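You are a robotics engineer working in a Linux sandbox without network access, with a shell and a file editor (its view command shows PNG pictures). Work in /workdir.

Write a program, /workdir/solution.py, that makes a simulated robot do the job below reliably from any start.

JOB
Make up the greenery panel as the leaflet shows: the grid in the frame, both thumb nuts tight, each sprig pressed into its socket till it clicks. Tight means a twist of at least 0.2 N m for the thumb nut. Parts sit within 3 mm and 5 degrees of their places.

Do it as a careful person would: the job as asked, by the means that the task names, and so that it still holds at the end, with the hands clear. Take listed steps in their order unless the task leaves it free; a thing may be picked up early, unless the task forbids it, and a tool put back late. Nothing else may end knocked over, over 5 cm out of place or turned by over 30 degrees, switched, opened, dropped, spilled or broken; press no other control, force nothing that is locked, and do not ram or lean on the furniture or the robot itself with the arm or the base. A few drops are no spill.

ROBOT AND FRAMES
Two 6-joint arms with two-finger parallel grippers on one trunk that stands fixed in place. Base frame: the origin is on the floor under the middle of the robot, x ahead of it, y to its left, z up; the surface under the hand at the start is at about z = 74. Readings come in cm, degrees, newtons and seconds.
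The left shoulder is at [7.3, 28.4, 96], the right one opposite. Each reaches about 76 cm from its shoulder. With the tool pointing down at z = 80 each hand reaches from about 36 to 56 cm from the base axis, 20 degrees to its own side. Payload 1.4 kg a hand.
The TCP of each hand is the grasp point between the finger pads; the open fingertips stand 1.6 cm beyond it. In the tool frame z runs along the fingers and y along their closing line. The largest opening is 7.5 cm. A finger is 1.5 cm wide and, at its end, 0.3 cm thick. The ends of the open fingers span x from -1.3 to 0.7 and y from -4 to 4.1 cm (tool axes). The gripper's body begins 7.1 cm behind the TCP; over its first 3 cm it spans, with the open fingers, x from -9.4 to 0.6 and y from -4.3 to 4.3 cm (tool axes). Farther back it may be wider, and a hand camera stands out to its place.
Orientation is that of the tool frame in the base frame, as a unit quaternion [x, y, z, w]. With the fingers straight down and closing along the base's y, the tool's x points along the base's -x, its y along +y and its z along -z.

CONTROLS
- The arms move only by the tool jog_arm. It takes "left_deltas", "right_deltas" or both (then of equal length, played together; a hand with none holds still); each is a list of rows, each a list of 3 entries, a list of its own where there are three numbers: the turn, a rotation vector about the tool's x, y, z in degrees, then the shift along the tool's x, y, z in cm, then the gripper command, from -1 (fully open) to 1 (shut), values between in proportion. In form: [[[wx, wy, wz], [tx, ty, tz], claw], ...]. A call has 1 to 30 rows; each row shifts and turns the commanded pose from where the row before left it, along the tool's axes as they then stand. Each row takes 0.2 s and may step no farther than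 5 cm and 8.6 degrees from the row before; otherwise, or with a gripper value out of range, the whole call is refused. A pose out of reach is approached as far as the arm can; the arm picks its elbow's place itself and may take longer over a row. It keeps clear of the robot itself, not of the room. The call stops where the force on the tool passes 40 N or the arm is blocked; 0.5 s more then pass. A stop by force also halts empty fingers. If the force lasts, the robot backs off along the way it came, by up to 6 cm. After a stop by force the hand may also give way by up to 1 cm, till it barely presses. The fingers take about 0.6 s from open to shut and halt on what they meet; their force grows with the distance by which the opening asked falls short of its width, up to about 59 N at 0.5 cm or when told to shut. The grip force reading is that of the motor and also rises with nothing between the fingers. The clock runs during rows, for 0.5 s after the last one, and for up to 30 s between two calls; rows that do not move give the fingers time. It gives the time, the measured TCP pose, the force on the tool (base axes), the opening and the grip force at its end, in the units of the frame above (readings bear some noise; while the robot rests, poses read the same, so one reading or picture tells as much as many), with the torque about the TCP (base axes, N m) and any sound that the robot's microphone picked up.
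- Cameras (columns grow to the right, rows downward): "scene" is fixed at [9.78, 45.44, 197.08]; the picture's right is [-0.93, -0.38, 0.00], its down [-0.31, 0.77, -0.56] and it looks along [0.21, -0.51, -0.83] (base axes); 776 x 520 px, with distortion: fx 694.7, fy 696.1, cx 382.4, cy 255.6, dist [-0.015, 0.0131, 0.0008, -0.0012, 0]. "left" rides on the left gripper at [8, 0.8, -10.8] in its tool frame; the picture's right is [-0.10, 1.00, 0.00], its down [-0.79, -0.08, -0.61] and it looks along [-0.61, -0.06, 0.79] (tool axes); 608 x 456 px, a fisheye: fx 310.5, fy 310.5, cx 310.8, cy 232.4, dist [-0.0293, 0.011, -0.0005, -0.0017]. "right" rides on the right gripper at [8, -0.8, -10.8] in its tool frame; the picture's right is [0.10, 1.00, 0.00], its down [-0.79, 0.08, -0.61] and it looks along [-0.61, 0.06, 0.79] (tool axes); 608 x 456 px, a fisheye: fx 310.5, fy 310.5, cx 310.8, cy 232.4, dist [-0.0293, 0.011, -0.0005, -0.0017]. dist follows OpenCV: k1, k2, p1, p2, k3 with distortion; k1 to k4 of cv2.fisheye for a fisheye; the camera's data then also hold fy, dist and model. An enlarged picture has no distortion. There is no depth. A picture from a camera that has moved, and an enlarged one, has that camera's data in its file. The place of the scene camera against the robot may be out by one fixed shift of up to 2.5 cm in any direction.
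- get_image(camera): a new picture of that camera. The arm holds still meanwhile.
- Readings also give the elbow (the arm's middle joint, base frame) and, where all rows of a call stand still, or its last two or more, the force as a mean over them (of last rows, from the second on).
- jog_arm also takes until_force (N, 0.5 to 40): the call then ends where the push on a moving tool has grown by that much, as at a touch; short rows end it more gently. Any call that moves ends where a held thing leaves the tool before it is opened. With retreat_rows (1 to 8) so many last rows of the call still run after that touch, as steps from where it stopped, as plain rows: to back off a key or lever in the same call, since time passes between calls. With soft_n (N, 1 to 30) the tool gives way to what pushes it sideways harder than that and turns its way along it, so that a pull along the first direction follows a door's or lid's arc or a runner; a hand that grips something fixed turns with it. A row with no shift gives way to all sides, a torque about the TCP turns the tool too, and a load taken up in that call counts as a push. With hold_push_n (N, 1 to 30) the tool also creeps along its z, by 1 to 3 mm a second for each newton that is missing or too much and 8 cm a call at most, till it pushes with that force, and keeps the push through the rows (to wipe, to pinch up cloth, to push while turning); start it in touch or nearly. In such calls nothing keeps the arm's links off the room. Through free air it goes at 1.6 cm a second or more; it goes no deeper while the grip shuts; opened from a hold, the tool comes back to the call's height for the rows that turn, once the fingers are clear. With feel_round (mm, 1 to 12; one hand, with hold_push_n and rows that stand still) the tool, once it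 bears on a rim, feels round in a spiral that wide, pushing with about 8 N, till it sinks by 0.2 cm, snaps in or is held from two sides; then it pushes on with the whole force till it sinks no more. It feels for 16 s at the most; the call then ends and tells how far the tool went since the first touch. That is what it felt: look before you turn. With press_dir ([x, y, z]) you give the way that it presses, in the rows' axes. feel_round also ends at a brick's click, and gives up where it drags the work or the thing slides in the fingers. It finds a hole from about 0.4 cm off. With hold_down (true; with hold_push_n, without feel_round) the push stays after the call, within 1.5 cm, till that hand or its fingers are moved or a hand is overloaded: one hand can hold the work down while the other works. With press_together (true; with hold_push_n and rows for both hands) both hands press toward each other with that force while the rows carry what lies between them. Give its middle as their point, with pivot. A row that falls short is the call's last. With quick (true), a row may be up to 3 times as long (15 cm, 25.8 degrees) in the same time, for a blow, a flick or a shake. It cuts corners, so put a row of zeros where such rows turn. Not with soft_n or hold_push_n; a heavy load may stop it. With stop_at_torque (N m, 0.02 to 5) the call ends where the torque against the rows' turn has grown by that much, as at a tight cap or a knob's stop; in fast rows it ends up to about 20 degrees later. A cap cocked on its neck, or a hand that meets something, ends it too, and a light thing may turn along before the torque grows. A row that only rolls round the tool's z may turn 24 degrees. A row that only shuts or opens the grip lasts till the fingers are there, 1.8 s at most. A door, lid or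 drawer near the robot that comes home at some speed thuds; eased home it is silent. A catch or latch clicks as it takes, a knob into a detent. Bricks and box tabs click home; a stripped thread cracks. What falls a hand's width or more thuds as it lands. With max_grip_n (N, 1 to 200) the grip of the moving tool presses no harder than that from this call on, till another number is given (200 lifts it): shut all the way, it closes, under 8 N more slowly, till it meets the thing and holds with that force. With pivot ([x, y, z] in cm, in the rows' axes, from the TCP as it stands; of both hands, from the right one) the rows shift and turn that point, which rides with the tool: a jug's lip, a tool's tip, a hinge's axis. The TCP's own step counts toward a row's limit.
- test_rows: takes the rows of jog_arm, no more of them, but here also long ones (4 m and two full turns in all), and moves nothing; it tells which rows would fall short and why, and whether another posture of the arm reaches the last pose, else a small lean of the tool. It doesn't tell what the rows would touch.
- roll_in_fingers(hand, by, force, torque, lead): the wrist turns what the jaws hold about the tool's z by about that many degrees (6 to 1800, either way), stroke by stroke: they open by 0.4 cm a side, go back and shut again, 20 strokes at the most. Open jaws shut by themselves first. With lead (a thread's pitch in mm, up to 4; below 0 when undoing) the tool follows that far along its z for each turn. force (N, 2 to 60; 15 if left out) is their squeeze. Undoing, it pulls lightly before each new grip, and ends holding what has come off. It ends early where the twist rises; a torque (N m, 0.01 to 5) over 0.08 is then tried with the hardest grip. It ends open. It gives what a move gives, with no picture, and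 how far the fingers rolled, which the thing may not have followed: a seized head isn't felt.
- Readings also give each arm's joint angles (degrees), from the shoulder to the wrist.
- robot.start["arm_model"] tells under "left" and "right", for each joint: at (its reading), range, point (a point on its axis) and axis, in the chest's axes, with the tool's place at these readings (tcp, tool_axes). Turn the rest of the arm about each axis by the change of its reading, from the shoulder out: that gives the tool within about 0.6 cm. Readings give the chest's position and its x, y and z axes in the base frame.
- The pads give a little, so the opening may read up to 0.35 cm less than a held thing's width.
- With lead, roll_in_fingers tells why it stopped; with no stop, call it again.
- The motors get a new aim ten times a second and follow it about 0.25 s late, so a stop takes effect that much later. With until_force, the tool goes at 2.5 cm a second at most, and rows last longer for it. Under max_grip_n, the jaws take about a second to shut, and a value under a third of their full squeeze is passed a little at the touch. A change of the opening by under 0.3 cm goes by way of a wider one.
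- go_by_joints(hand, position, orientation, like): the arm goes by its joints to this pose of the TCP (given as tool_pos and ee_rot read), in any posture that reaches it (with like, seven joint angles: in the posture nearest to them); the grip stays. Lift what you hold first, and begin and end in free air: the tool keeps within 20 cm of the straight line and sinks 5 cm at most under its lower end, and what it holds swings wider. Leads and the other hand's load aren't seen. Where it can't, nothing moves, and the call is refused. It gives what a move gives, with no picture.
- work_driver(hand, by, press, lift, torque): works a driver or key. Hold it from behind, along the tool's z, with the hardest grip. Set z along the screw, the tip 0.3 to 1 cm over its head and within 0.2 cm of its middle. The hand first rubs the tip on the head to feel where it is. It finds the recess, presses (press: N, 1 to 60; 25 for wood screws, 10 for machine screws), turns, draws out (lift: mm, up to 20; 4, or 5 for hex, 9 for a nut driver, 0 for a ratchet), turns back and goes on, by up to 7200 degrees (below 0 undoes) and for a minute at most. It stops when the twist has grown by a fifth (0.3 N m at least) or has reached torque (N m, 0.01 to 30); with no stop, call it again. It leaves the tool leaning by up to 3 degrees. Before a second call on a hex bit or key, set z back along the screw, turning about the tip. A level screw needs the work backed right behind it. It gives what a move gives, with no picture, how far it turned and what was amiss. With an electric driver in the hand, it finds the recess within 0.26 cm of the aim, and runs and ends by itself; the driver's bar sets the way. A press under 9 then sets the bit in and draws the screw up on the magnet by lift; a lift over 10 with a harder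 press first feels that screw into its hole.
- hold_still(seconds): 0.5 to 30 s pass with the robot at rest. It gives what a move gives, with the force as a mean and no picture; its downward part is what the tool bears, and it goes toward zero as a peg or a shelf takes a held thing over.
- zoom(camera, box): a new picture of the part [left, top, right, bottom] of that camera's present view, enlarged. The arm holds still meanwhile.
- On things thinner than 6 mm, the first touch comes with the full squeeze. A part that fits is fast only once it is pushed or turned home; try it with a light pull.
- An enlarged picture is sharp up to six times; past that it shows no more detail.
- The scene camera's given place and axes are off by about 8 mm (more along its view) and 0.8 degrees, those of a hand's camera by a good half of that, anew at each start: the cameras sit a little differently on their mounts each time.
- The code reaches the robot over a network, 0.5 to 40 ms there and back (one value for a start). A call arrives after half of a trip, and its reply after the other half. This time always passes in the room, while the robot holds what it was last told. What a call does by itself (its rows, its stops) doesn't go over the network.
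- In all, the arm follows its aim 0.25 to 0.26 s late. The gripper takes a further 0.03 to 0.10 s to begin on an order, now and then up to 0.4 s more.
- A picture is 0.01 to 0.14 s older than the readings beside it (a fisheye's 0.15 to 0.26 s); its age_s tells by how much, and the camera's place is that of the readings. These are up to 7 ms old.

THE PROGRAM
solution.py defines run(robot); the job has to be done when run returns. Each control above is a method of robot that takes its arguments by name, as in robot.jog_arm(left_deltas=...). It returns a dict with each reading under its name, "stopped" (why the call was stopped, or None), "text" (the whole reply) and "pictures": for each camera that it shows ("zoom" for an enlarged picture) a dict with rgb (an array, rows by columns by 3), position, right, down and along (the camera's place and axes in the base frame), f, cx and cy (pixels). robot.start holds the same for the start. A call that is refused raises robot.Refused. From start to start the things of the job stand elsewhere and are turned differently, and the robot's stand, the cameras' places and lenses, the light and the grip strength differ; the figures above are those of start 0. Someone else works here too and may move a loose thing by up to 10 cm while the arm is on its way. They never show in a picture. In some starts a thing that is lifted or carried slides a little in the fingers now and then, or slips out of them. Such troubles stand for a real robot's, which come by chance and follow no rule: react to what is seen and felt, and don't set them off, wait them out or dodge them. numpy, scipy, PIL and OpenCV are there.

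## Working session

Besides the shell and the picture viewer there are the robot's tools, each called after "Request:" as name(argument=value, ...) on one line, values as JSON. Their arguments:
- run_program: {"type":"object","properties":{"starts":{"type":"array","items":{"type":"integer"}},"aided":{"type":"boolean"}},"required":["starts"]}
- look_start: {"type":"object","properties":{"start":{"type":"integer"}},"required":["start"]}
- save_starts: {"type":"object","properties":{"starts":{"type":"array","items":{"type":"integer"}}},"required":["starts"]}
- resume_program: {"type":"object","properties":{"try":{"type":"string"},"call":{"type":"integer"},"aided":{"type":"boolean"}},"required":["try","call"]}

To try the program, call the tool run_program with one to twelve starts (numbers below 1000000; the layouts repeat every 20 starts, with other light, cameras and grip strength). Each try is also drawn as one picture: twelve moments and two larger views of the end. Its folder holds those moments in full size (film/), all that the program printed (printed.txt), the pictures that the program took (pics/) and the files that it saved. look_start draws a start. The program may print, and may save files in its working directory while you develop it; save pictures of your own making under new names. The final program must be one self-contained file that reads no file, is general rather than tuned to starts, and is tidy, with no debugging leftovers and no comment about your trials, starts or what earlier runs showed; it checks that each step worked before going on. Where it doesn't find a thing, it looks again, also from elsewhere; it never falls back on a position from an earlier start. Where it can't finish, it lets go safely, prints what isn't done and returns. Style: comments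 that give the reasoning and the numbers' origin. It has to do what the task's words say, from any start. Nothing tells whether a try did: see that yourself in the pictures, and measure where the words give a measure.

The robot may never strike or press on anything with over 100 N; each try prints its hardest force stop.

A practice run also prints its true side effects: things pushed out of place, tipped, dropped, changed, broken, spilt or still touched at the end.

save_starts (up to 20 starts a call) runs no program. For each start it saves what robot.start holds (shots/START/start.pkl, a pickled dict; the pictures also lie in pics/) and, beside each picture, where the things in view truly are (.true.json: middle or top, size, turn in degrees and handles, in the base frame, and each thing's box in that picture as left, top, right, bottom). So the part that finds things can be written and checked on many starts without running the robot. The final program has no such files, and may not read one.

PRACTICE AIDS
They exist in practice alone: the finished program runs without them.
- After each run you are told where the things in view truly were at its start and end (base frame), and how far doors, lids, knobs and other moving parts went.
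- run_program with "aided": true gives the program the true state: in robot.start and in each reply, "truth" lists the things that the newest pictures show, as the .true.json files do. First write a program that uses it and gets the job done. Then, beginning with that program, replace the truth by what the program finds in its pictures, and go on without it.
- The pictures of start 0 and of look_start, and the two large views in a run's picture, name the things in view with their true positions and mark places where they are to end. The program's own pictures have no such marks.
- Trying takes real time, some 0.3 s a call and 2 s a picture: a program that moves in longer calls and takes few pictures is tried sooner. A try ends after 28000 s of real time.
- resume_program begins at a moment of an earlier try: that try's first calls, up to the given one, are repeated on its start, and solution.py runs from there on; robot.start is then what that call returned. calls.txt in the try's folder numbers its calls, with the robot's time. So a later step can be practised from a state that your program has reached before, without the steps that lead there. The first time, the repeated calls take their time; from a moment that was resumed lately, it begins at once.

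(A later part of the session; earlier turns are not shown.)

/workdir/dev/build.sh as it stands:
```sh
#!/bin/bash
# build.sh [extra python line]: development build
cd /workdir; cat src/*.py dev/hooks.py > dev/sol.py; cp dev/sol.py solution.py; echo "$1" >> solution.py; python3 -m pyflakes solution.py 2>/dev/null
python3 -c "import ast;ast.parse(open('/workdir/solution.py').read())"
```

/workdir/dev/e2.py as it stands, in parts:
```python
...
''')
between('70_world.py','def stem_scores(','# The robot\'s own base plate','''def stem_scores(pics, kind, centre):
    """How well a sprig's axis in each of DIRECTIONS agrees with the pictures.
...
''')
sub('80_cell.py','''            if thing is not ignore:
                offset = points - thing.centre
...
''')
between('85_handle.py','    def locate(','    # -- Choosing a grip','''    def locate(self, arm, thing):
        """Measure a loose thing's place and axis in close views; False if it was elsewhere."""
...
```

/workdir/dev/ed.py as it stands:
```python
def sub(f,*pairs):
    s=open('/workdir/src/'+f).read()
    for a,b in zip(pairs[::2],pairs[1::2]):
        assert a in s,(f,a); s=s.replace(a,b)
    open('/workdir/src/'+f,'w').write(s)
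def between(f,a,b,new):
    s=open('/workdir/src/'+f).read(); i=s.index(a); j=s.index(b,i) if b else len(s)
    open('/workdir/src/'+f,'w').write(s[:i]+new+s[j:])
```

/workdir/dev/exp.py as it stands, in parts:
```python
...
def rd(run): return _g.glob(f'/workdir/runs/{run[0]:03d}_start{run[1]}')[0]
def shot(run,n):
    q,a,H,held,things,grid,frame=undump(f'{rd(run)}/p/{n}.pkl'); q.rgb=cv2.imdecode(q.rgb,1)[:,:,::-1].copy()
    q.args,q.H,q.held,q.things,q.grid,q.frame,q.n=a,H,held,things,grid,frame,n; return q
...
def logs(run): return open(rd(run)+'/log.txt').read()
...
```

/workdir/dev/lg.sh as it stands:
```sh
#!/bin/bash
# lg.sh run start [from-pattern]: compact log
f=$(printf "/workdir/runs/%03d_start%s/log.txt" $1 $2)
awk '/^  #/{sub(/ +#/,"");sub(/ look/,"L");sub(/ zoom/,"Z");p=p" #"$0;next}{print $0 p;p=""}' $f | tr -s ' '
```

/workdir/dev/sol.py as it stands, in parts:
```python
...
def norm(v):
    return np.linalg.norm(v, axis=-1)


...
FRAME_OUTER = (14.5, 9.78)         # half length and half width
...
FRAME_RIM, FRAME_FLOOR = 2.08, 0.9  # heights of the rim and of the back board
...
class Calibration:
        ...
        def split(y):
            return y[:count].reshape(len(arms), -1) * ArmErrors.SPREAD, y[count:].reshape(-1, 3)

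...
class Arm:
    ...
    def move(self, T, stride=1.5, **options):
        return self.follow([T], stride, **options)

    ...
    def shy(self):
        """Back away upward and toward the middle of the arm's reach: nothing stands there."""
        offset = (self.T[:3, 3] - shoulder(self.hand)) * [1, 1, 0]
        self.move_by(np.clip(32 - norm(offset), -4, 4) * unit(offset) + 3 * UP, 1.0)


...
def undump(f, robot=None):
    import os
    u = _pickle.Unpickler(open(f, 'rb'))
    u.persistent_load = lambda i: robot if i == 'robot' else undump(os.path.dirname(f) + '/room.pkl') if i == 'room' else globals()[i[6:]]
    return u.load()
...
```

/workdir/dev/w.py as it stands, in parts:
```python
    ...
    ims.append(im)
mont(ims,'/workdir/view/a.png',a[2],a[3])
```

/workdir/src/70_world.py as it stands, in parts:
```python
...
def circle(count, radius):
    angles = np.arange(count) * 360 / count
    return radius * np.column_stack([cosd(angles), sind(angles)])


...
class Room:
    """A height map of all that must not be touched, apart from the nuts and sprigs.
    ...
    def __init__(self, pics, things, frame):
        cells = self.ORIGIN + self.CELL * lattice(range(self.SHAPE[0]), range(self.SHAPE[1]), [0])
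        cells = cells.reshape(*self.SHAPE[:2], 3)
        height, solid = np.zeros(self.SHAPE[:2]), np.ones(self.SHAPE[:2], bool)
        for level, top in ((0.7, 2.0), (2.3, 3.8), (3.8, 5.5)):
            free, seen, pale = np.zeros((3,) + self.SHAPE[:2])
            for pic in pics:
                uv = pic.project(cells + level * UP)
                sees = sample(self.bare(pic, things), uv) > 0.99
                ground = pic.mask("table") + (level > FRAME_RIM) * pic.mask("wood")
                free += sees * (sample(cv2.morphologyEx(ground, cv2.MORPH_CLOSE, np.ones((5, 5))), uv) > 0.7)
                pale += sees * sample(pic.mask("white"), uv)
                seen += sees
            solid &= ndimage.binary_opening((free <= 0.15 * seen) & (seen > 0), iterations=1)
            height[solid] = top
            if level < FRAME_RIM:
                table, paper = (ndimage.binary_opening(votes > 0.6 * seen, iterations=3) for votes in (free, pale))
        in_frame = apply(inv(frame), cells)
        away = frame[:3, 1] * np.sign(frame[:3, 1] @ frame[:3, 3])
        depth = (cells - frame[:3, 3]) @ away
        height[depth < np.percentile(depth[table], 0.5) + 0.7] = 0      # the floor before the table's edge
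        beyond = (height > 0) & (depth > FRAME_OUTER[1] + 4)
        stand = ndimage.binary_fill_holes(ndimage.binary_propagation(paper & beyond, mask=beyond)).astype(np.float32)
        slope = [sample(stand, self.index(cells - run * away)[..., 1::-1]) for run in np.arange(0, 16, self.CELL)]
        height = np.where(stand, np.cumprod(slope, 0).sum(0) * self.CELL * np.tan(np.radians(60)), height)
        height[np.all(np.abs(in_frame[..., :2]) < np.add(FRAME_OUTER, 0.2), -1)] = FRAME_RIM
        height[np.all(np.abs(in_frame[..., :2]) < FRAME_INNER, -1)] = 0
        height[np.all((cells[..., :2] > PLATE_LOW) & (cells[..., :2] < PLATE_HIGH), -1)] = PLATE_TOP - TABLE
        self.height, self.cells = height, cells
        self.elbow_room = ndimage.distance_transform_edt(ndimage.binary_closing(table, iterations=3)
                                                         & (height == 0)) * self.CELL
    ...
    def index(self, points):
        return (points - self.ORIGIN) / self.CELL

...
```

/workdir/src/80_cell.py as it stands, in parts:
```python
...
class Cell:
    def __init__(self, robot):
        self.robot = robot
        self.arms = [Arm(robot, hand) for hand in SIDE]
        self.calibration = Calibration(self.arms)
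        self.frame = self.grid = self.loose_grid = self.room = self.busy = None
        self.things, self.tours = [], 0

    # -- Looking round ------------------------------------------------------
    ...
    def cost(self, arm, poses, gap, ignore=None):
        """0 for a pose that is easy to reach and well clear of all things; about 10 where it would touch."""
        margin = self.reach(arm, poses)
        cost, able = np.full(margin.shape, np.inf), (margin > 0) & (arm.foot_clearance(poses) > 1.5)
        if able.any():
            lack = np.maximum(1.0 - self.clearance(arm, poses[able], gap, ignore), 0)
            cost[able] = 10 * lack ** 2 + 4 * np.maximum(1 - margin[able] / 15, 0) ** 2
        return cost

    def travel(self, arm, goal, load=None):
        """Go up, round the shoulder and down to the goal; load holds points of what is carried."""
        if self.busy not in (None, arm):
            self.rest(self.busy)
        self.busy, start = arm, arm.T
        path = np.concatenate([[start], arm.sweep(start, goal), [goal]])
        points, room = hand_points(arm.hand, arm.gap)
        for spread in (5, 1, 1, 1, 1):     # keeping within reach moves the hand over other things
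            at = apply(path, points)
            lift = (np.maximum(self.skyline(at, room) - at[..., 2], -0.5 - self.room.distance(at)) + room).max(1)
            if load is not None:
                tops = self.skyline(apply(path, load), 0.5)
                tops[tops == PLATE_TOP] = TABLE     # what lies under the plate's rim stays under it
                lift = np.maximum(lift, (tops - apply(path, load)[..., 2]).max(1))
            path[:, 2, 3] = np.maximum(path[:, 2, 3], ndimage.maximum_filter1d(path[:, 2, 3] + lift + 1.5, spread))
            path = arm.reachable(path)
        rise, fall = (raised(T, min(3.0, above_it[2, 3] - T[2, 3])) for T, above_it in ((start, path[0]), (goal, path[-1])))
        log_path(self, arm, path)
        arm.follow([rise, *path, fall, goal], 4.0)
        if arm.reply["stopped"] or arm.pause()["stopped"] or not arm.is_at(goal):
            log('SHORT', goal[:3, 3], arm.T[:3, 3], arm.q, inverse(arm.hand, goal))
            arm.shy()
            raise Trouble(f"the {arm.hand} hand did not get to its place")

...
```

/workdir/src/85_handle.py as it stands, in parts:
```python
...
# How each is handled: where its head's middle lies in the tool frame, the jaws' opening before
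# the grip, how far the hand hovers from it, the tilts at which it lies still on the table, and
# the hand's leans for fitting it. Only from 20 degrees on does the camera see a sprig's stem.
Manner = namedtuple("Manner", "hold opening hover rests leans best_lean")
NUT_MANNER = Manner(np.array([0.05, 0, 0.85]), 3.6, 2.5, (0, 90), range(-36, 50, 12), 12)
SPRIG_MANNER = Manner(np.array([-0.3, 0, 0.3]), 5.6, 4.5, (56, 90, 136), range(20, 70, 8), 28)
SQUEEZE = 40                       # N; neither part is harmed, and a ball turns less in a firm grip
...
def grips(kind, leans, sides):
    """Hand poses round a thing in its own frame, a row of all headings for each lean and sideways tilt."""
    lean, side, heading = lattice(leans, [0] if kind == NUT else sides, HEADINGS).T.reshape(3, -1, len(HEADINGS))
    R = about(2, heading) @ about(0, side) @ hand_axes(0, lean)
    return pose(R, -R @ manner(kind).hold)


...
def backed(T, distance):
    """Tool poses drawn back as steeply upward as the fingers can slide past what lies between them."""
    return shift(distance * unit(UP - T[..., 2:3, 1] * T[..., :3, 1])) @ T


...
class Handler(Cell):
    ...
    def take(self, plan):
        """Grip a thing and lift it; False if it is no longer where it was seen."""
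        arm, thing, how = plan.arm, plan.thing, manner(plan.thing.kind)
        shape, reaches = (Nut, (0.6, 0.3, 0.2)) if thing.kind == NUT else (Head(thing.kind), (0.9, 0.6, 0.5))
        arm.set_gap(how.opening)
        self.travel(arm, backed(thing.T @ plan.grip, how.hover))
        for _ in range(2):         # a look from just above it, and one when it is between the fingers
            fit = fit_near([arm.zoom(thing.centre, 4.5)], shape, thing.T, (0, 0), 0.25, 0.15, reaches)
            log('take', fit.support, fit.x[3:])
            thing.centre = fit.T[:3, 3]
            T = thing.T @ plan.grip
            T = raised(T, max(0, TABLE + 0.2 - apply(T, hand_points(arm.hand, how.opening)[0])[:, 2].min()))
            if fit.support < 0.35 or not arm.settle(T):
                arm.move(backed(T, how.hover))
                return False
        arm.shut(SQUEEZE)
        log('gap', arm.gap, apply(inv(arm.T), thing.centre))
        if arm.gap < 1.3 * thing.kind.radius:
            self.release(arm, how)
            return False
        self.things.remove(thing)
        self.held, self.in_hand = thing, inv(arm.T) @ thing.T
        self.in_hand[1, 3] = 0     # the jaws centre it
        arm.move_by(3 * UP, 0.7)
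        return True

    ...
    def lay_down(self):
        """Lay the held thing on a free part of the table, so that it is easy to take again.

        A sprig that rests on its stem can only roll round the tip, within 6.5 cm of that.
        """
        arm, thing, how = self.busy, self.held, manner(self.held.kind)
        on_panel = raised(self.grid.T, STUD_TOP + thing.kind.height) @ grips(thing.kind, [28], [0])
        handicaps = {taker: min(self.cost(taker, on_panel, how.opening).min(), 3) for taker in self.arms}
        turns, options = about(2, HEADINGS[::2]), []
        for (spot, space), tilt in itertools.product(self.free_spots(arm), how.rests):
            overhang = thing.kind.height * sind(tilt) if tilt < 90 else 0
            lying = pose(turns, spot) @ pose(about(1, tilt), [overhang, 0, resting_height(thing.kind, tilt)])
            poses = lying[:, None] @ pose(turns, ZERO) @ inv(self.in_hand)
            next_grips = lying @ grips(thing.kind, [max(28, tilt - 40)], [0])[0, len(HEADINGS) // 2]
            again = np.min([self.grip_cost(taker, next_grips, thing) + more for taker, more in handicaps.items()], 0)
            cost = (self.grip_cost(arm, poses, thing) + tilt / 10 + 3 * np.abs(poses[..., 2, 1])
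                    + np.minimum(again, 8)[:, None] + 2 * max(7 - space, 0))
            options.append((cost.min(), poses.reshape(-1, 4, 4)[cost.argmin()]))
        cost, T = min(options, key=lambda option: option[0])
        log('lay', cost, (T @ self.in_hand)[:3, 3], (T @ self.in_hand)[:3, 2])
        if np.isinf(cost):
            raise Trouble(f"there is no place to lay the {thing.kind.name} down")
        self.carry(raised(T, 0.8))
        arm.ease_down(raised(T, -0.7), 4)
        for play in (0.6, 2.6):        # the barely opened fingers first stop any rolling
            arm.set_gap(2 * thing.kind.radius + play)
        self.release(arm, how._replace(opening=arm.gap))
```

```bash
cd /workdir/dev; cat > e4.py <<'E'
from ed import *
sub('70_world.py','''        beyond = (height > 0) & (depth > FRAME_OUTER[1] + 4)
''','''        for end in np.round(10 * frame[1::-1, :2].T).astype(int):       # a wall goes on behind a sprig
            line = cv2.line(np.zeros((21, 21), np.uint8), (10 - end).tolist(), (10 + end).tolist(), 1)
            closed = ndimage.grey_closing(height, footprint=line)
            height = np.where((seen == 0) & (closed > FRAME_RIM), closed, height)
        beyond = (height > 0) & (depth > FRAME_OUTER[1] + 4)
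''')
sub('85_handle.py','''the tilts at which it lies still on the table, and
''','''the tilts at which it may be left on the table, and
''','(56, 90, 136)','(56, 66, 90, 100, 136)',
'grips(thing.kind, [max(28, tilt - 40)], [0])','grips(thing.kind, [tilt - 26], [0])','+ tilt / 10 +','+ tilt / 6 +')
E
python3 e4.py; cd ..; dev/build.sh "only(FALLEN); STEP_CALLS=260"; cd dev; cat > t11.py <<'E'
from exp import *
import glob
ims=[]
for run in [(23,20),(23,23),(23,28),(23,29),(22,27),(19,21),(19,22),(19,24)]:
    job,left,_=undump(sorted(glob.glob(rd(run)+'/cp*.pkl'),key=lambda f:-int(f.split('cp')[-1][:-4]))[0])
    ns=[int(m) for m in re.findall(r'#(\d+) look',logs(run))[:14]]
    pics=[shot(run,n) for n in ns]
    for p in pics: p.arm=[a for a in job.arms if a.hand==p.arm.hand][0]
    t=time.time(); r=Room(pics,job.things,job.frame.T); print(run,time.time()-t,(r.height!=job.room.height).sum())
    im=cv2.cvtColor(np.clip(r.height*25,0,255).astype(np.uint8),cv2.COLOR_GRAY2BGR); im[(r.height>job.room.height+.1)]=(0,0,255)
    im=cv2.resize(im,None,fx=2,fy=2,interpolation=0)
    for t in job.things: cv2.circle(im,tuple((2*r.index(t.centre)[1::-1]).astype(int).tolist()),int(t.kind.radius*4),(0,255,0),1)
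    ims.append(im)
cv2.imwrite('/workdir/view/a.png',np.vstack([np.hstack(ims[i:i+2]) for i in range(0,8,2)]))
E
python3 t11.py
```

```text
(23, 20) 1.9578204154968262 1716
(23, 23) 1.681091070175171 2626
(23, 28) 1.7471888065338135 1600
(23, 29) 1.9150912761688232 2670
(22, 27) 1.9108314514160156 2174
(19, 21) 1.6927855014801025 2496
(19, 22) 1.9424386024475098 1499
(19, 24) 1.8574192523956299 3406
```

View /workdir/view/a.png

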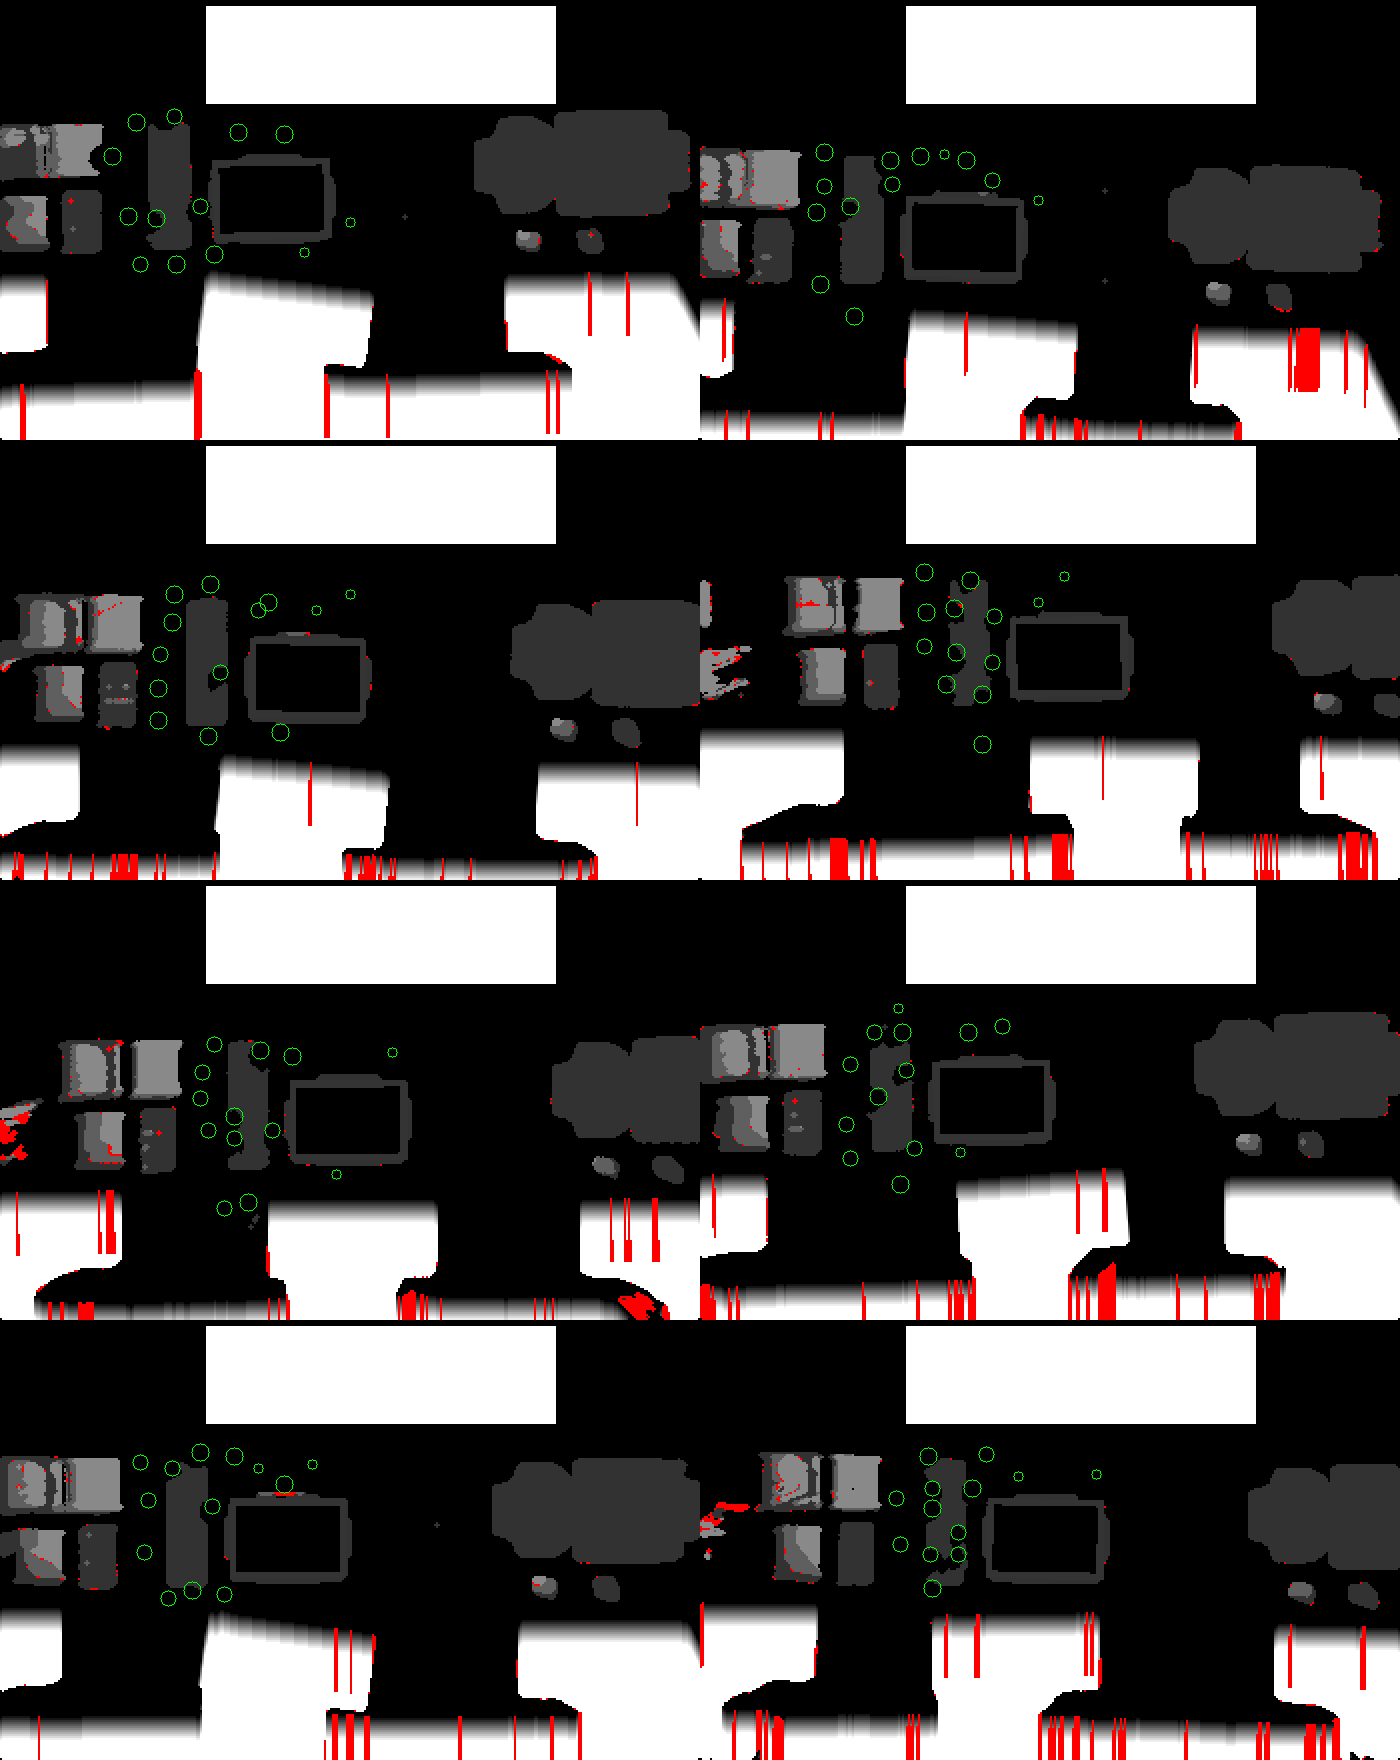

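```bash
cd /workdir/dev; cat > e5.py <<'E'
from ed import *
sub('70_world.py','(seen == 0) & (closed','unseen & (closed',
'''        height, solid = np.zeros(self.SHAPE[:2]), np.ones(self.SHAPE[:2], bool)
''','''        height, solid, unseen = np.zeros(self.SHAPE[:2]), True, False
''','''            height[solid] = top
''','''            unseen |= seen == 0
            height[solid] = top
''')
E
python3 e5.py; cd ..; dev/build.sh "only(FALLEN); STEP_CALLS=260"; cd dev; sed -i 's/,(22,27),(19,21),(19,22),(19,24)//; s/range(0,8,2)/range(0,4,2)/' t11.py; python3 t11.py
```

```text
(23, 20) 1.9178504943847656 1767
(23, 23) 2.331714153289795 2626
(23, 28) 1.9388048648834229 1600
(23, 29) 1.7711987495422363 2670
```

View /workdir/view/a.png

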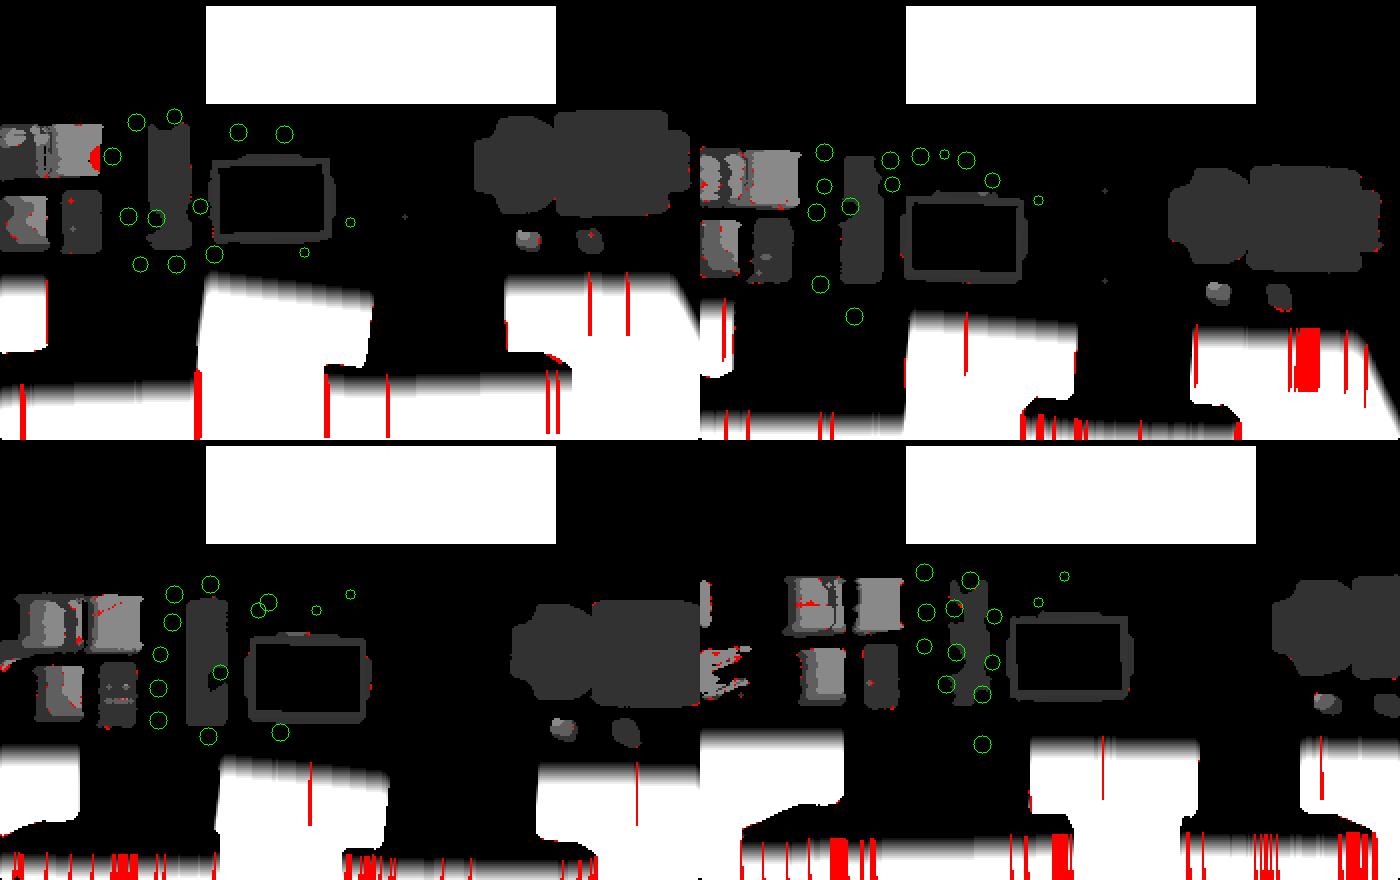

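```bash
cd /workdir/dev; cat > e6.py <<'E'
from ed import *
sub('80_cell.py','''        self.things, self.tours = [], 0
''','''        self.things, self.blocked, self.tours = [], [], 0
''','''/ 15, 0) ** 2
''','''/ 15, 0) ** 2
        for T in self.blocked:     # something unseen stood in the way of these poses
            cost += 10 * np.maximum(1 - norm(norm((poses - T) * [1, 1, 1, 0.1])), 0)
''','''            arm.shy()
''','''            self.blocked.append(goal)
            arm.shy()
''')
sub('85_handle.py','''                arm.move(backed(T, how.hover))
''','''                self.blocked += [T] * (fit.support >= 0.35)
                arm.move(backed(T, how.hover))
''')
E
python3 e6.py; cd ..; dev/build.sh "STEP_CALLS=400"
```

```text
(no output)
```

Request:
run_program(starts=[34,36,39,48])

```text
start 34: the program ran to its end; ended at 618 s after 442 calls; force stops 0; side effects: none; picture: runs/024_start34/film.png
truly, at the start (base frame, cm): lattice grid middle [46.1, 26.2, 74.9], turned -106.0 degrees; thumb nut middle [30.0, 1.8, 75.0], turned 99.0 degrees; thumb nut middle [34.8, 7.7, 75.0], turned 103.0 degrees; boxwood sprig middle [53.3, -45.2, 76.7], turned -82.0 degrees; purple flower sprig middle [51.7, -26.5, 75.7], turned 117.0 degrees; yellow grass sprig middle [28.2, -22.7, 76.7], turned -20.0 degrees; boxwood sprig middle [61.4, -42.3, 76.7], turned -100.0 degrees; yellow grass sprig middle [44.5, -38.6, 76.7], turned -98.0 degrees; white flower sprig middle [30.8, -44.8, 76.7], turned 70.0 degrees; yellow grass sprig middle [73.9, -34.3, 76.7], turned -168.0 degrees; boxwood sprig middle [31.7, -36.3, 77.1], turned -90.0 degrees; yellow grass sprig middle [44.5, -44.9, 76.7], turned -97.0 degrees; purple flower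 sprig middle [38.8, -27.1, 76.7], turned -46.0 degrees; boxwood sprig middle [59.9, -27.2, 76.7], turned -50.0 degrees; sprig holder middle [45.2, -33.0, 74.8], turned -90.0 degrees; wall frame middle [49.2, -8.0, 75.3], turned -90.0 degrees
truly, at the end (base frame, cm): lattice grid middle [49.4, -7.9, 76.8], turned -89.0 degrees; thumb nut middle [30.0, 1.8, 75.0], turned 99.0 degrees; thumb nut middle [34.8, 7.7, 75.0], turned 103.0 degrees; boxwood sprig middle [53.3, -45.2, 76.7], turned -82.0 degrees; purple flower sprig middle [51.7, -26.5, 75.7], turned 117.0 degrees; yellow grass sprig middle [28.2, -22.7, 76.7], turned -20.0 degrees; boxwood sprig middle [61.4, -42.3, 76.7], turned -100.0 degrees; yellow grass sprig middle [44.5, -38.6, 76.7], turned -98.0 degrees; white flower sprig middle [30.8, -44.8, 76.7], turned 70.0 degrees; yellow grass sprig middle [73.9, -34.3, 76.7], turned -168.0 degrees; boxwood sprig middle [31.7, -36.3, 77.1], turned -90.0 degrees; yellow grass sprig middle [44.5, -44.9, 76.7], turned -97.0 degrees; purple flower sprig middle [38.8, -27.1, 76.7], turned -46.0 degrees; boxwood sprig middle [59.9, -27.2, 76.7], turned -50.0 degrees; wall frame middle [49.2, -8.0, 75.3], turned -90.0 degrees; sprig holder middle [45.2, -33.0, 74.8], turned -90.0 degrees
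truly, parts that move: brown box lid flap turns from 90 (shut) to 0 (open) degrees: 0 at the start, 0 to 0 on the way, 0 at the end; brown box right lid wing turns from 90 (shut) to 0 (open) degrees: 0 at the start, 0 to 0 on the way, 0 at the end
the grid in the frame: the grid does not go down over the studs
the grid in the frame: the grid does not go down over the studs
the grid in the frame: the grid does not go down over the studs
aborted

start 36: the program ran to its end; ended at 636 s after 442 calls; force stops 0; side effects: none; picture: runs/024_start36/film.png
truly, at the start (base frame, cm): lattice grid middle [52.7, 32.7, 74.9], turned 76.0 degrees; thumb nut middle [31.6, 13.1, 75.0], turned 62.0 degrees; thumb nut middle [31.4, -14.4, 75.0], turned 23.0 degrees; boxwood sprig middle [37.4, -30.5, 77.1], turned -91.0 degrees; purple flower sprig middle [42.9, -24.0, 77.1], turned 111.0 degrees; yellow grass sprig middle [52.6, -38.8, 76.7], turned 43.0 degrees; boxwood sprig middle [53.5, -30.9, 77.1], turned -91.0 degrees; yellow grass sprig middle [67.7, -34.2, 76.7], turned 42.0 degrees; white flower sprig middle [35.8, -19.2, 76.8], turned -100.0 degrees; yellow grass sprig middle [59.1, -24.4, 77.1], turned -91.0 degrees; boxwood sprig middle [44.1, -36.6, 76.7], turned 101.0 degrees; yellow grass sprig middle [35.7, -38.2, 76.7], turned 60.0 degrees; purple flower sprig middle [63.4, -7.0, 76.7], turned -79.0 degrees; boxwood sprig middle [53.7, -24.3, 77.1], turned -91.0 degrees; yellow tier middle [35.7, -65.0, 76.5], turned -90.0 degrees; purple tier middle [35.7, -50.0, 76.5], turned -90.0 degrees
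truly, at the end (base frame, cm): lattice grid middle [49.1, -3.8, 77.6], turned 89.0 degrees; thumb nut middle [31.6, 13.1, 75.0], turned 62.0 degrees; thumb nut middle [31.4, -14.4, 75.0], turned 23.0 degrees; boxwood sprig middle [37.4, -30.5, 77.1], turned -91.0 degrees; purple flower sprig middle [42.9, -24.0, 77.1], turned 111.0 degrees; yellow grass sprig middle [52.6, -38.8, 76.7], turned 43.0 degrees; boxwood sprig middle [53.5, -30.9, 77.1], turned -91.0 degrees; yellow grass sprig middle [67.7, -34.2, 76.7], turned 42.0 degrees; white flower sprig middle [36.1, -20.9, 76.7], turned -103.0 degrees; yellow grass sprig middle [59.1, -24.4, 77.1], turned -91.0 degrees; boxwood sprig middle [44.1, -36.6, 76.7], turned 101.0 degrees; yellow grass sprig middle [35.7, -38.2, 76.7], turned 60.0 degrees; purple flower sprig middle [63.4, -7.0, 76.7], turned -79.0 degrees; boxwood sprig middle [53.7, -24.3, 77.1], turned -91.0 degrees; wall frame middle [49.2, -3.0, 75.3], turned -90.0 degrees; sprig holder middle [45.5, -27.4, 74.8], turned -91.0 degrees
truly, parts that move: brown box right lid wing turns from 90 (shut) to 0 (open) degrees: 0 at the start, 0 to 0 on the way, 0 at the end; brown box lid flap turns from 90 (shut) to 0 (open) degrees: 0 at the start, 0 to 0 on the way, 0 at the end
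the grid in the frame: the grid does not go down over the studs
the grid in the frame: the grid does not go down over the studs
the grid in the frame: the grid does not go down over the studs
aborted

start 39: the program ran to its end; ended at 955 s after 632 calls; force stops 0; side effects: none; picture: runs/024_start39/film.png
truly, at the start (base frame, cm): lattice grid middle [22.1, 48.7, 74.9], turned 40.0 degrees; thumb nut middle [23.7, 3.9, 75.0], turned 178.0 degrees; thumb nut middle [55.9, -18.3, 75.0], turned -75.0 degrees; boxwood sprig middle [51.9, -13.6, 77.1], turned -45.0 degrees; purple flower sprig middle [54.9, -1.3, 77.1], turned -45.0 degrees; yellow grass sprig middle [35.6, -11.2, 76.7], turned 52.0 degrees; boxwood sprig middle [66.6, -8.5, 76.7], turned 122.0 degrees; yellow grass sprig middle [59.5, -5.9, 77.1], turned -45.0 degrees; white flower sprig middle [74.2, 13.3, 76.7], turned 89.0 degrees; yellow grass sprig middle [40.3, -2.0, 76.7], turned 33.0 degrees; boxwood sprig middle [41.6, -16.1, 76.7], turned -74.0 degrees; yellow grass sprig middle [61.4, -14.2, 76.7], turned 33.0 degrees; purple flower sprig middle [32.2, -0.3, 76.7], turned 176.0 degrees; boxwood sprig middle [73.3, -2.0, 76.7], turned 32.0 degrees; wall frame middle [40.4, 15.0, 75.3], turned -45.0 degrees; leaflet middle [58.3, 38.5, 87.3], turned -38.0 degrees
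truly, at the end (base frame, cm): lattice grid middle [40.5, 15.0, 75.8], turned -46.0 degrees; thumb nut middle [48.3, 7.0, 76.7], turned -148.0 degrees; thumb nut middle [32.6, 23.0, 76.7], turned -132.0 degrees; boxwood sprig middle [51.9, -13.6, 77.1], turned -45.0 degrees; purple flower sprig middle [54.9, -1.3, 77.1], turned -45.0 degrees; yellow grass sprig middle [35.6, -11.2, 76.7], turned 52.0 degrees; boxwood sprig middle [66.6, -8.5, 76.7], turned 122.0 degrees; yellow grass sprig middle [59.5, -5.9, 77.1], turned -45.0 degrees; white flower sprig middle [74.2, 13.3, 76.7], turned 89.0 degrees; yellow grass sprig middle [40.3, -2.0, 76.7], turned 33.0 degrees; boxwood sprig middle [41.6, -16.1, 76.7], turned -74.0 degrees; yellow grass sprig middle [61.4, -14.2, 76.7], turned 33.0 degrees; purple flower sprig middle [32.2, -0.3, 76.7], turned 176.0 degrees; boxwood sprig middle [73.3, -2.0, 76.7], turned 32.0 degrees; leaflet middle [58.3, 38.5, 87.3], turned -38.0 degrees; wall frame middle [40.4, 15.0, 75.3], turned -46.0 degrees
truly, parts that move: brown box lid flap turns from 90 (shut) to 0 (open) degrees: 0 at the start, 0 to 0 on the way, 0 at the end
the grid in the frame: the left hand did not get to its place
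the grid in the frame: the left hand did not get to its place
the second thumb nut: the nut is not down on the grid
the second thumb nut: the nut is not down on the grid
the second thumb nut: the nut is not down on the grid
the second thumb nut: the nut is not down on the grid
the second thumb nut: the nut is not down on the grid
the second thumb nut: the nut is not down on the grid
Not done: the second thumb nut, white sprig 1, yellow sprig 1, yellow sprig 2, yellow sprig 3, yellow sprig 4, purple sprig 1, purple sprig 2, boxwood sprig 1, boxwood sprig 2, boxwood sprig 3, boxwood sprig 4

start 48: the program ran to its end; ended at 1296 s after 936 calls; force stops 0; side effects: none; picture: runs/024_start48/film.png
truly, at the start (base frame, cm): lattice grid middle [47.7, 14.0, 74.9], turned 156.0 degrees; thumb nut middle [28.2, -7.3, 75.0], turned 143.0 degrees; thumb nut middle [32.5, -15.7, 75.0], turned -112.0 degrees; boxwood sprig middle [35.8, -52.1, 76.7], turned -176.0 degrees; purple flower sprig middle [47.9, -39.7, 77.1], turned -90.0 degrees; yellow grass sprig middle [52.6, -55.3, 76.7], turned -6.0 degrees; boxwood sprig middle [60.7, -55.1, 76.7], turned 123.0 degrees; yellow grass sprig middle [26.1, -42.2, 76.7], turned -70.0 degrees; white flower sprig middle [32.7, -30.8, 76.8], turned 150.0 degrees; yellow grass sprig middle [64.6, -42.6, 76.7], turned 86.0 degrees; boxwood sprig middle [28.8, -51.1, 76.7], turned -125.0 degrees; yellow grass sprig middle [30.2, -27.6, 76.7], turned -23.0 degrees; purple flower sprig middle [44.1, -54.6, 76.7], turned -55.0 degrees; boxwood sprig middle [63.1, -24.5, 76.7], turned -167.0 degrees; sprig holder middle [45.2, -43.0, 74.8], turned -90.0 degrees; wall frame middle [49.2, -18.0, 75.3],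 turned -90.0 degrees
truly, at the end (base frame, cm): lattice grid middle [49.2, -18.0, 75.8], turned 89.0 degrees; thumb nut middle [49.3, -6.8, 76.7], turned -156.0 degrees; thumb nut middle [49.1, -29.2, 76.7], turned -108.0 degrees; boxwood sprig middle [43.5, -7.8, 78.3], turned 6.0 degrees; purple flower sprig middle [43.3, -21.4, 78.3], turned -50.0 degrees; yellow grass sprig middle [49.3, -11.2, 78.3], turned 124.0 degrees; boxwood sprig middle [43.2, -28.2, 78.3], turned -127.0 degrees; yellow grass sprig middle [55.1, -21.5, 78.3], turned -80.0 degrees; white flower sprig middle [49.2, -18.0, 78.3], turned -28.0 degrees; yellow grass sprig middle [43.4, -14.6, 78.3], turned 107.0 degrees; boxwood sprig middle [55.0, -28.3, 78.3], turned -5.0 degrees; yellow grass sprig middle [49.2, -24.8, 78.3], turned 99.0 degrees; purple flower sprig middle [55.2, -14.7, 78.3], turned 75.0 degrees; boxwood sprig middle [55.3, -7.9, 78.3], turned -166.0 degrees; brown box right lid wing middle [32.5, 44.9, 74.1], turned to 0.0 degrees (shut 90.0, open 0.0); brown box right back ear middle [31.5, 56.0, 74.1], turned to 0.0 degrees (shut 90.0, open 0.0)
truly, parts that move: brown box lid flap turns from 90 (shut) to 0 (open) degrees: 0 at the start, 0 to 0 on the way, 0 at the end; brown box right lid wing turns from 90 (shut) to 0 (open) degrees: 0 at the start, 0 to 0 on the way, 0 at the end; brown box lid turns from 90 (shut) to 0 (open) degrees: 0 at the start, 0 to 0 on the way, 0 at the end; brown box right back ear turns from 90 (shut) to 0 (open) degrees: 0 at the start, 0 to 0 on the way, 0 at the end
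The panel is made up.
```

```bash
cd /workdir; dev/lg.sh 24 34 | head -50; echo; dev/lg.sh 24 36 | head -48
```

```text
== finding the parts 0.0 0.0
heads thumb nut [0.9 0.83 0.49 0.47] #3L #6L #9L #12L #15L #18L #21L #24L #27L #30L #33L #36L #39L #42L
heads white sprig [0.97 0.49 0.45]
heads yellow sprig [0.97 0.94 0.93 0.74 0.55 0.55]
heads purple sprig [0.97 0.92 0.53 0.52]
heads boxwood sprig [0.99 0.98 0.95 0.92]
checkpoint 14 call 42
== the grid in the frame 22.6 46.6
eyes [45.02 0.06 0.04 23.47 6.2 0.05] #45L
held 399 0.79 [-0.13 -0.2 -0.12 0.04 -0.01 0.06] #48L #51L #54L #58L #61L #66L
held 380 0.64 [ 0.05 0.01 0.04 -0. -0. -0.01] #69Z #70Z #71L
studs 96 0.71 [-0. 0. -0.04 -0.01 0.03 0.01]
held 379 0.63 [-0.02 0.06 -0.02 -0. -0. 0. ] #77Z #78Z #79L
studs 69 0.51 [-0. -0.01 -0.77 0.04 0.18 0.04]
left 1.81 [-0.02 -0.02 1.61]
held 369 0.61 [-0.03 -0.04 0.61 -0. -0. 0.01] #87Z #88Z #89L
studs 66 0.49 [ 0. 0. 0.32 0.02 -0.01 -0.05]
left 1.97 [-0.01 -0.03 1.77]
held 398 0.66 [ 0.04 0.01 0.03 -0.01 0. 0. ] #94Z #95Z #96L
studs 72 0.53 [-0. 0.01 0.56 -0.02 -0.13 -0.06]
left 2.04 [0. 0.06 1.84]
held 403 0.67 [ 0.01 0.06 -0.02 0. -0. -0. ] #104Z #105Z #106L
studs 75 0.55 [-0. 0.01 0.28 -0.07 -0.09 0.01]
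left 1.79 [-0. 0.06 1.59]
held 341 0.57 [-0.03 0.47 -0.19 0. -0.01 0. ] #114Z #115Z #116L
studs 73 0.54 [ 0. -0.01 -0.7 0.03 0.11 0.05]
left 1.17 [-0. 0.02 0.97]
held 280 0.47 [ 0.09 0.27 -0.36 -0.02 -0.01 0. ] #121Z #122Z #123L
studs 53 0.39 [ 0. 0.01 0.55 0.02 -0.1 0.06]
left 1.91 [ 0.15 -0.05 1.71]
eyes [10.86 0.05 0.86 11.5 0.12 2.74] #137L #141L #150L #153L #156L #159L #162L #165L #168L #175L #178L #181L #184L #187L #190L #193L
eyes [11.38 0.17 1.12 11.01 0.22 2.63] #196L #200L #203L #207L #211L
eyes [11.25 0.14 1.09 11.13 0.24 2.66] #214L #217L #220L #224L #228L
TROUBLE the grid does not go down over the studs #231L #234L #237L #241L
== the grid in the frame 200.3 307.9
eyes [11.29 0.13 1.13 11.1 0.29 2.63] #245L
eyes [11.33 0.19 1.09 11.06 0.22 2.61] #248L #251L #254L #258L #262L
eyes [11.29 0.19 1.08 11.09 0.2 2.6 ] #265L #268L #271L #275L #279L
eyes [11.37 0.26 1.07 11.02 0.19 2.55] #282L #285L #288L #292L #296L
TROUBLE the grid does not go down over the studs #299L #302L #305L #309L
== the grid in the frame 200.3 413.4
eyes [11.35 0.22 1.1 11.04 0.21 2.66] #313L
eyes [11.3 0.21 1.05 11.09 0.2 2.59] #316L #319L #322L #326L #330L
eyes [11.3 0.2 1.09 11.09 0.26 2.49] #333L #336L #339L #343L #347L
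eyes [11.32 0.23 1.11 11.07 0.21 2.58] #350L #353L #356L #360L #364L
TROUBLE the grid does not go down over the studs #367L #370L #373L #377L
== the grid in the frame 200.3 518.6
eyes [11.35 0.21 1.1 11.03 0.2 2.57] #381L
eyes [11.32 0.2 1.1 11.07 0.22 2.6 ] #384L #387L #390L #394L #398L
eyes [11.32 0.22 1.1 11.07 0.22 2.54] #401L #404L #407L #411L #415L

== finding the parts 0.0 0.0
heads thumb nut [0.88 0.82 0.44 0.43] #3L #6L #9L #12L #15L #18L #21L #24L #27L #30L #33L #36L #39L #42L
heads white sprig [0.78 0.56 0.47]
heads yellow sprig [0.94 0.93 0.91 0.89 0.51 0.5 ]
heads purple sprig [0.99 0.96 0.53 0.5 ]
heads boxwood sprig [0.98 0.94 0.9 0.89]
checkpoint 14 call 42
== the grid in the frame 22.7 49.7
eyes [46.54 6.29 0.07 24.76 0.9 0.05] #45L
held 415 0.88 [ 0.22 -0.27 0.12 -0.05 0.04 0.11] #48L #51L #54L #58L #61L #66L
held 398 0.71 [ 0.02 0.05 -0.03 -0. -0. 0. ] #69Z #70Z #71L
studs 103 0.76 [-0. 0.01 -0.05 0.03 -0.04 0.02]
held 350 0.61 [ 0.01 0. -0.02 -0. 0. -0. ] #73Z #74Z #75L
studs 79 0.58 [-0. 0.02 0.48 -0.03 0.06 0.07]
left 0.19 [ 0.03 0.02 -0.01]
eyes [11.76 0.24 1.78 10.68 0.28 1.65] #89L
held 267 0.63 [ 0.17 0.01 -0.01 -0.02 0.01 -0.03] #92L #96L #99L #103L #106L #111L
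held 331 0.65 [ 0.02 -0.06 0.06 -0. -0. 0. ] #114Z #115Z #116L
studs 74 0.54 [-0. 0.01 -1.45 0.41 -0.01 0.02]
held 222 0.43 [ 0.01 -0.86 -0.04 -0.06 0.01 -0.09] #122Z #123Z #124L
studs 62 0.46 [-0. 0. 0.27 -0.04 0.06 0. ]
left 2.8 [ 0.05 -0.01 2.6 ]
held 209 0.41 [ 0.28 -0.9 0.53 -0.01 0.04 0.02] #132Z #133Z #134L
studs 66 0.49 [-0. -0. -0.17 0.04 -0.03 0.05]
left 2.82 [ 0.01 -0.06 2.62]
held 267 0.53 [ 1. -0.26 0.9 0.03 0.01 0.1 ] #142Z #143Z #144L
studs 68 0.5 [-0. 0. -0.22 -0.05 -0.09 0.02]
left 2.89 [ 0.04 -0.09 2.69]
held 266 0.53 [ 0.53 -0.31 1.21 -0.01 0.01 0.01] #152Z #153Z #154L
studs 70 0.51 [-0. 0.01 0.06 0.02 0.08 -0.03]
left 2.91 [-0.06 -0.19 2.71]
held 262 0.52 [ 1.1 -1.34 1.15 -0.03 0.03 0.01] #162Z #163Z #164L
studs 64 0.47 [-0. 0.01 0.15 -0.04 0.02 -0.03]
left 2.97 [ 0.04 -0.31 2.77]
held 250 0.51 [ 1.34 -1.05 0.59 -0.03 0.02 0.01] #172Z #173Z #174L
studs 69 0.51 [-0. 0.01 0.04 0.06 -0.04 -0.02]
left 3.04 [ 0.05 -0.4 2.84]
eyes [11.03 0.35 3.41 11.4 0.16 3.2 ] #187L #190L
eyes [11.09 0.31 3.42 11.35 0.19 3.2 ] #193L #197L #200L #204L #208L #212L
TROUBLE the grid does not go down over the studs #215L #219L #222L #226L
== the grid in the frame 119.4 278.0
eyes [10.69 0.21 2.54 11.75 0.3 2.54] #230L #234L
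eyes [10.44 0.18 2.6 12. 0.32 2.62] #237L #241L #244L #248L #252L #256L
eyes [10.43 0.21 2.66 12. 0.24 2.68] #259L #263L #266L #270L #274L #278L
eyes [10.43 0.14 2.65 12. 0.31 2.65] #281L #285L #288L #292L #296L #300L
TROUBLE the grid does not go down over the studs #303L #307L #310L #314L
== the grid in the frame 119.4 423.5
eyes [10.43 0.13 2.63 12. 0.3 2.65] #318L #322L
```

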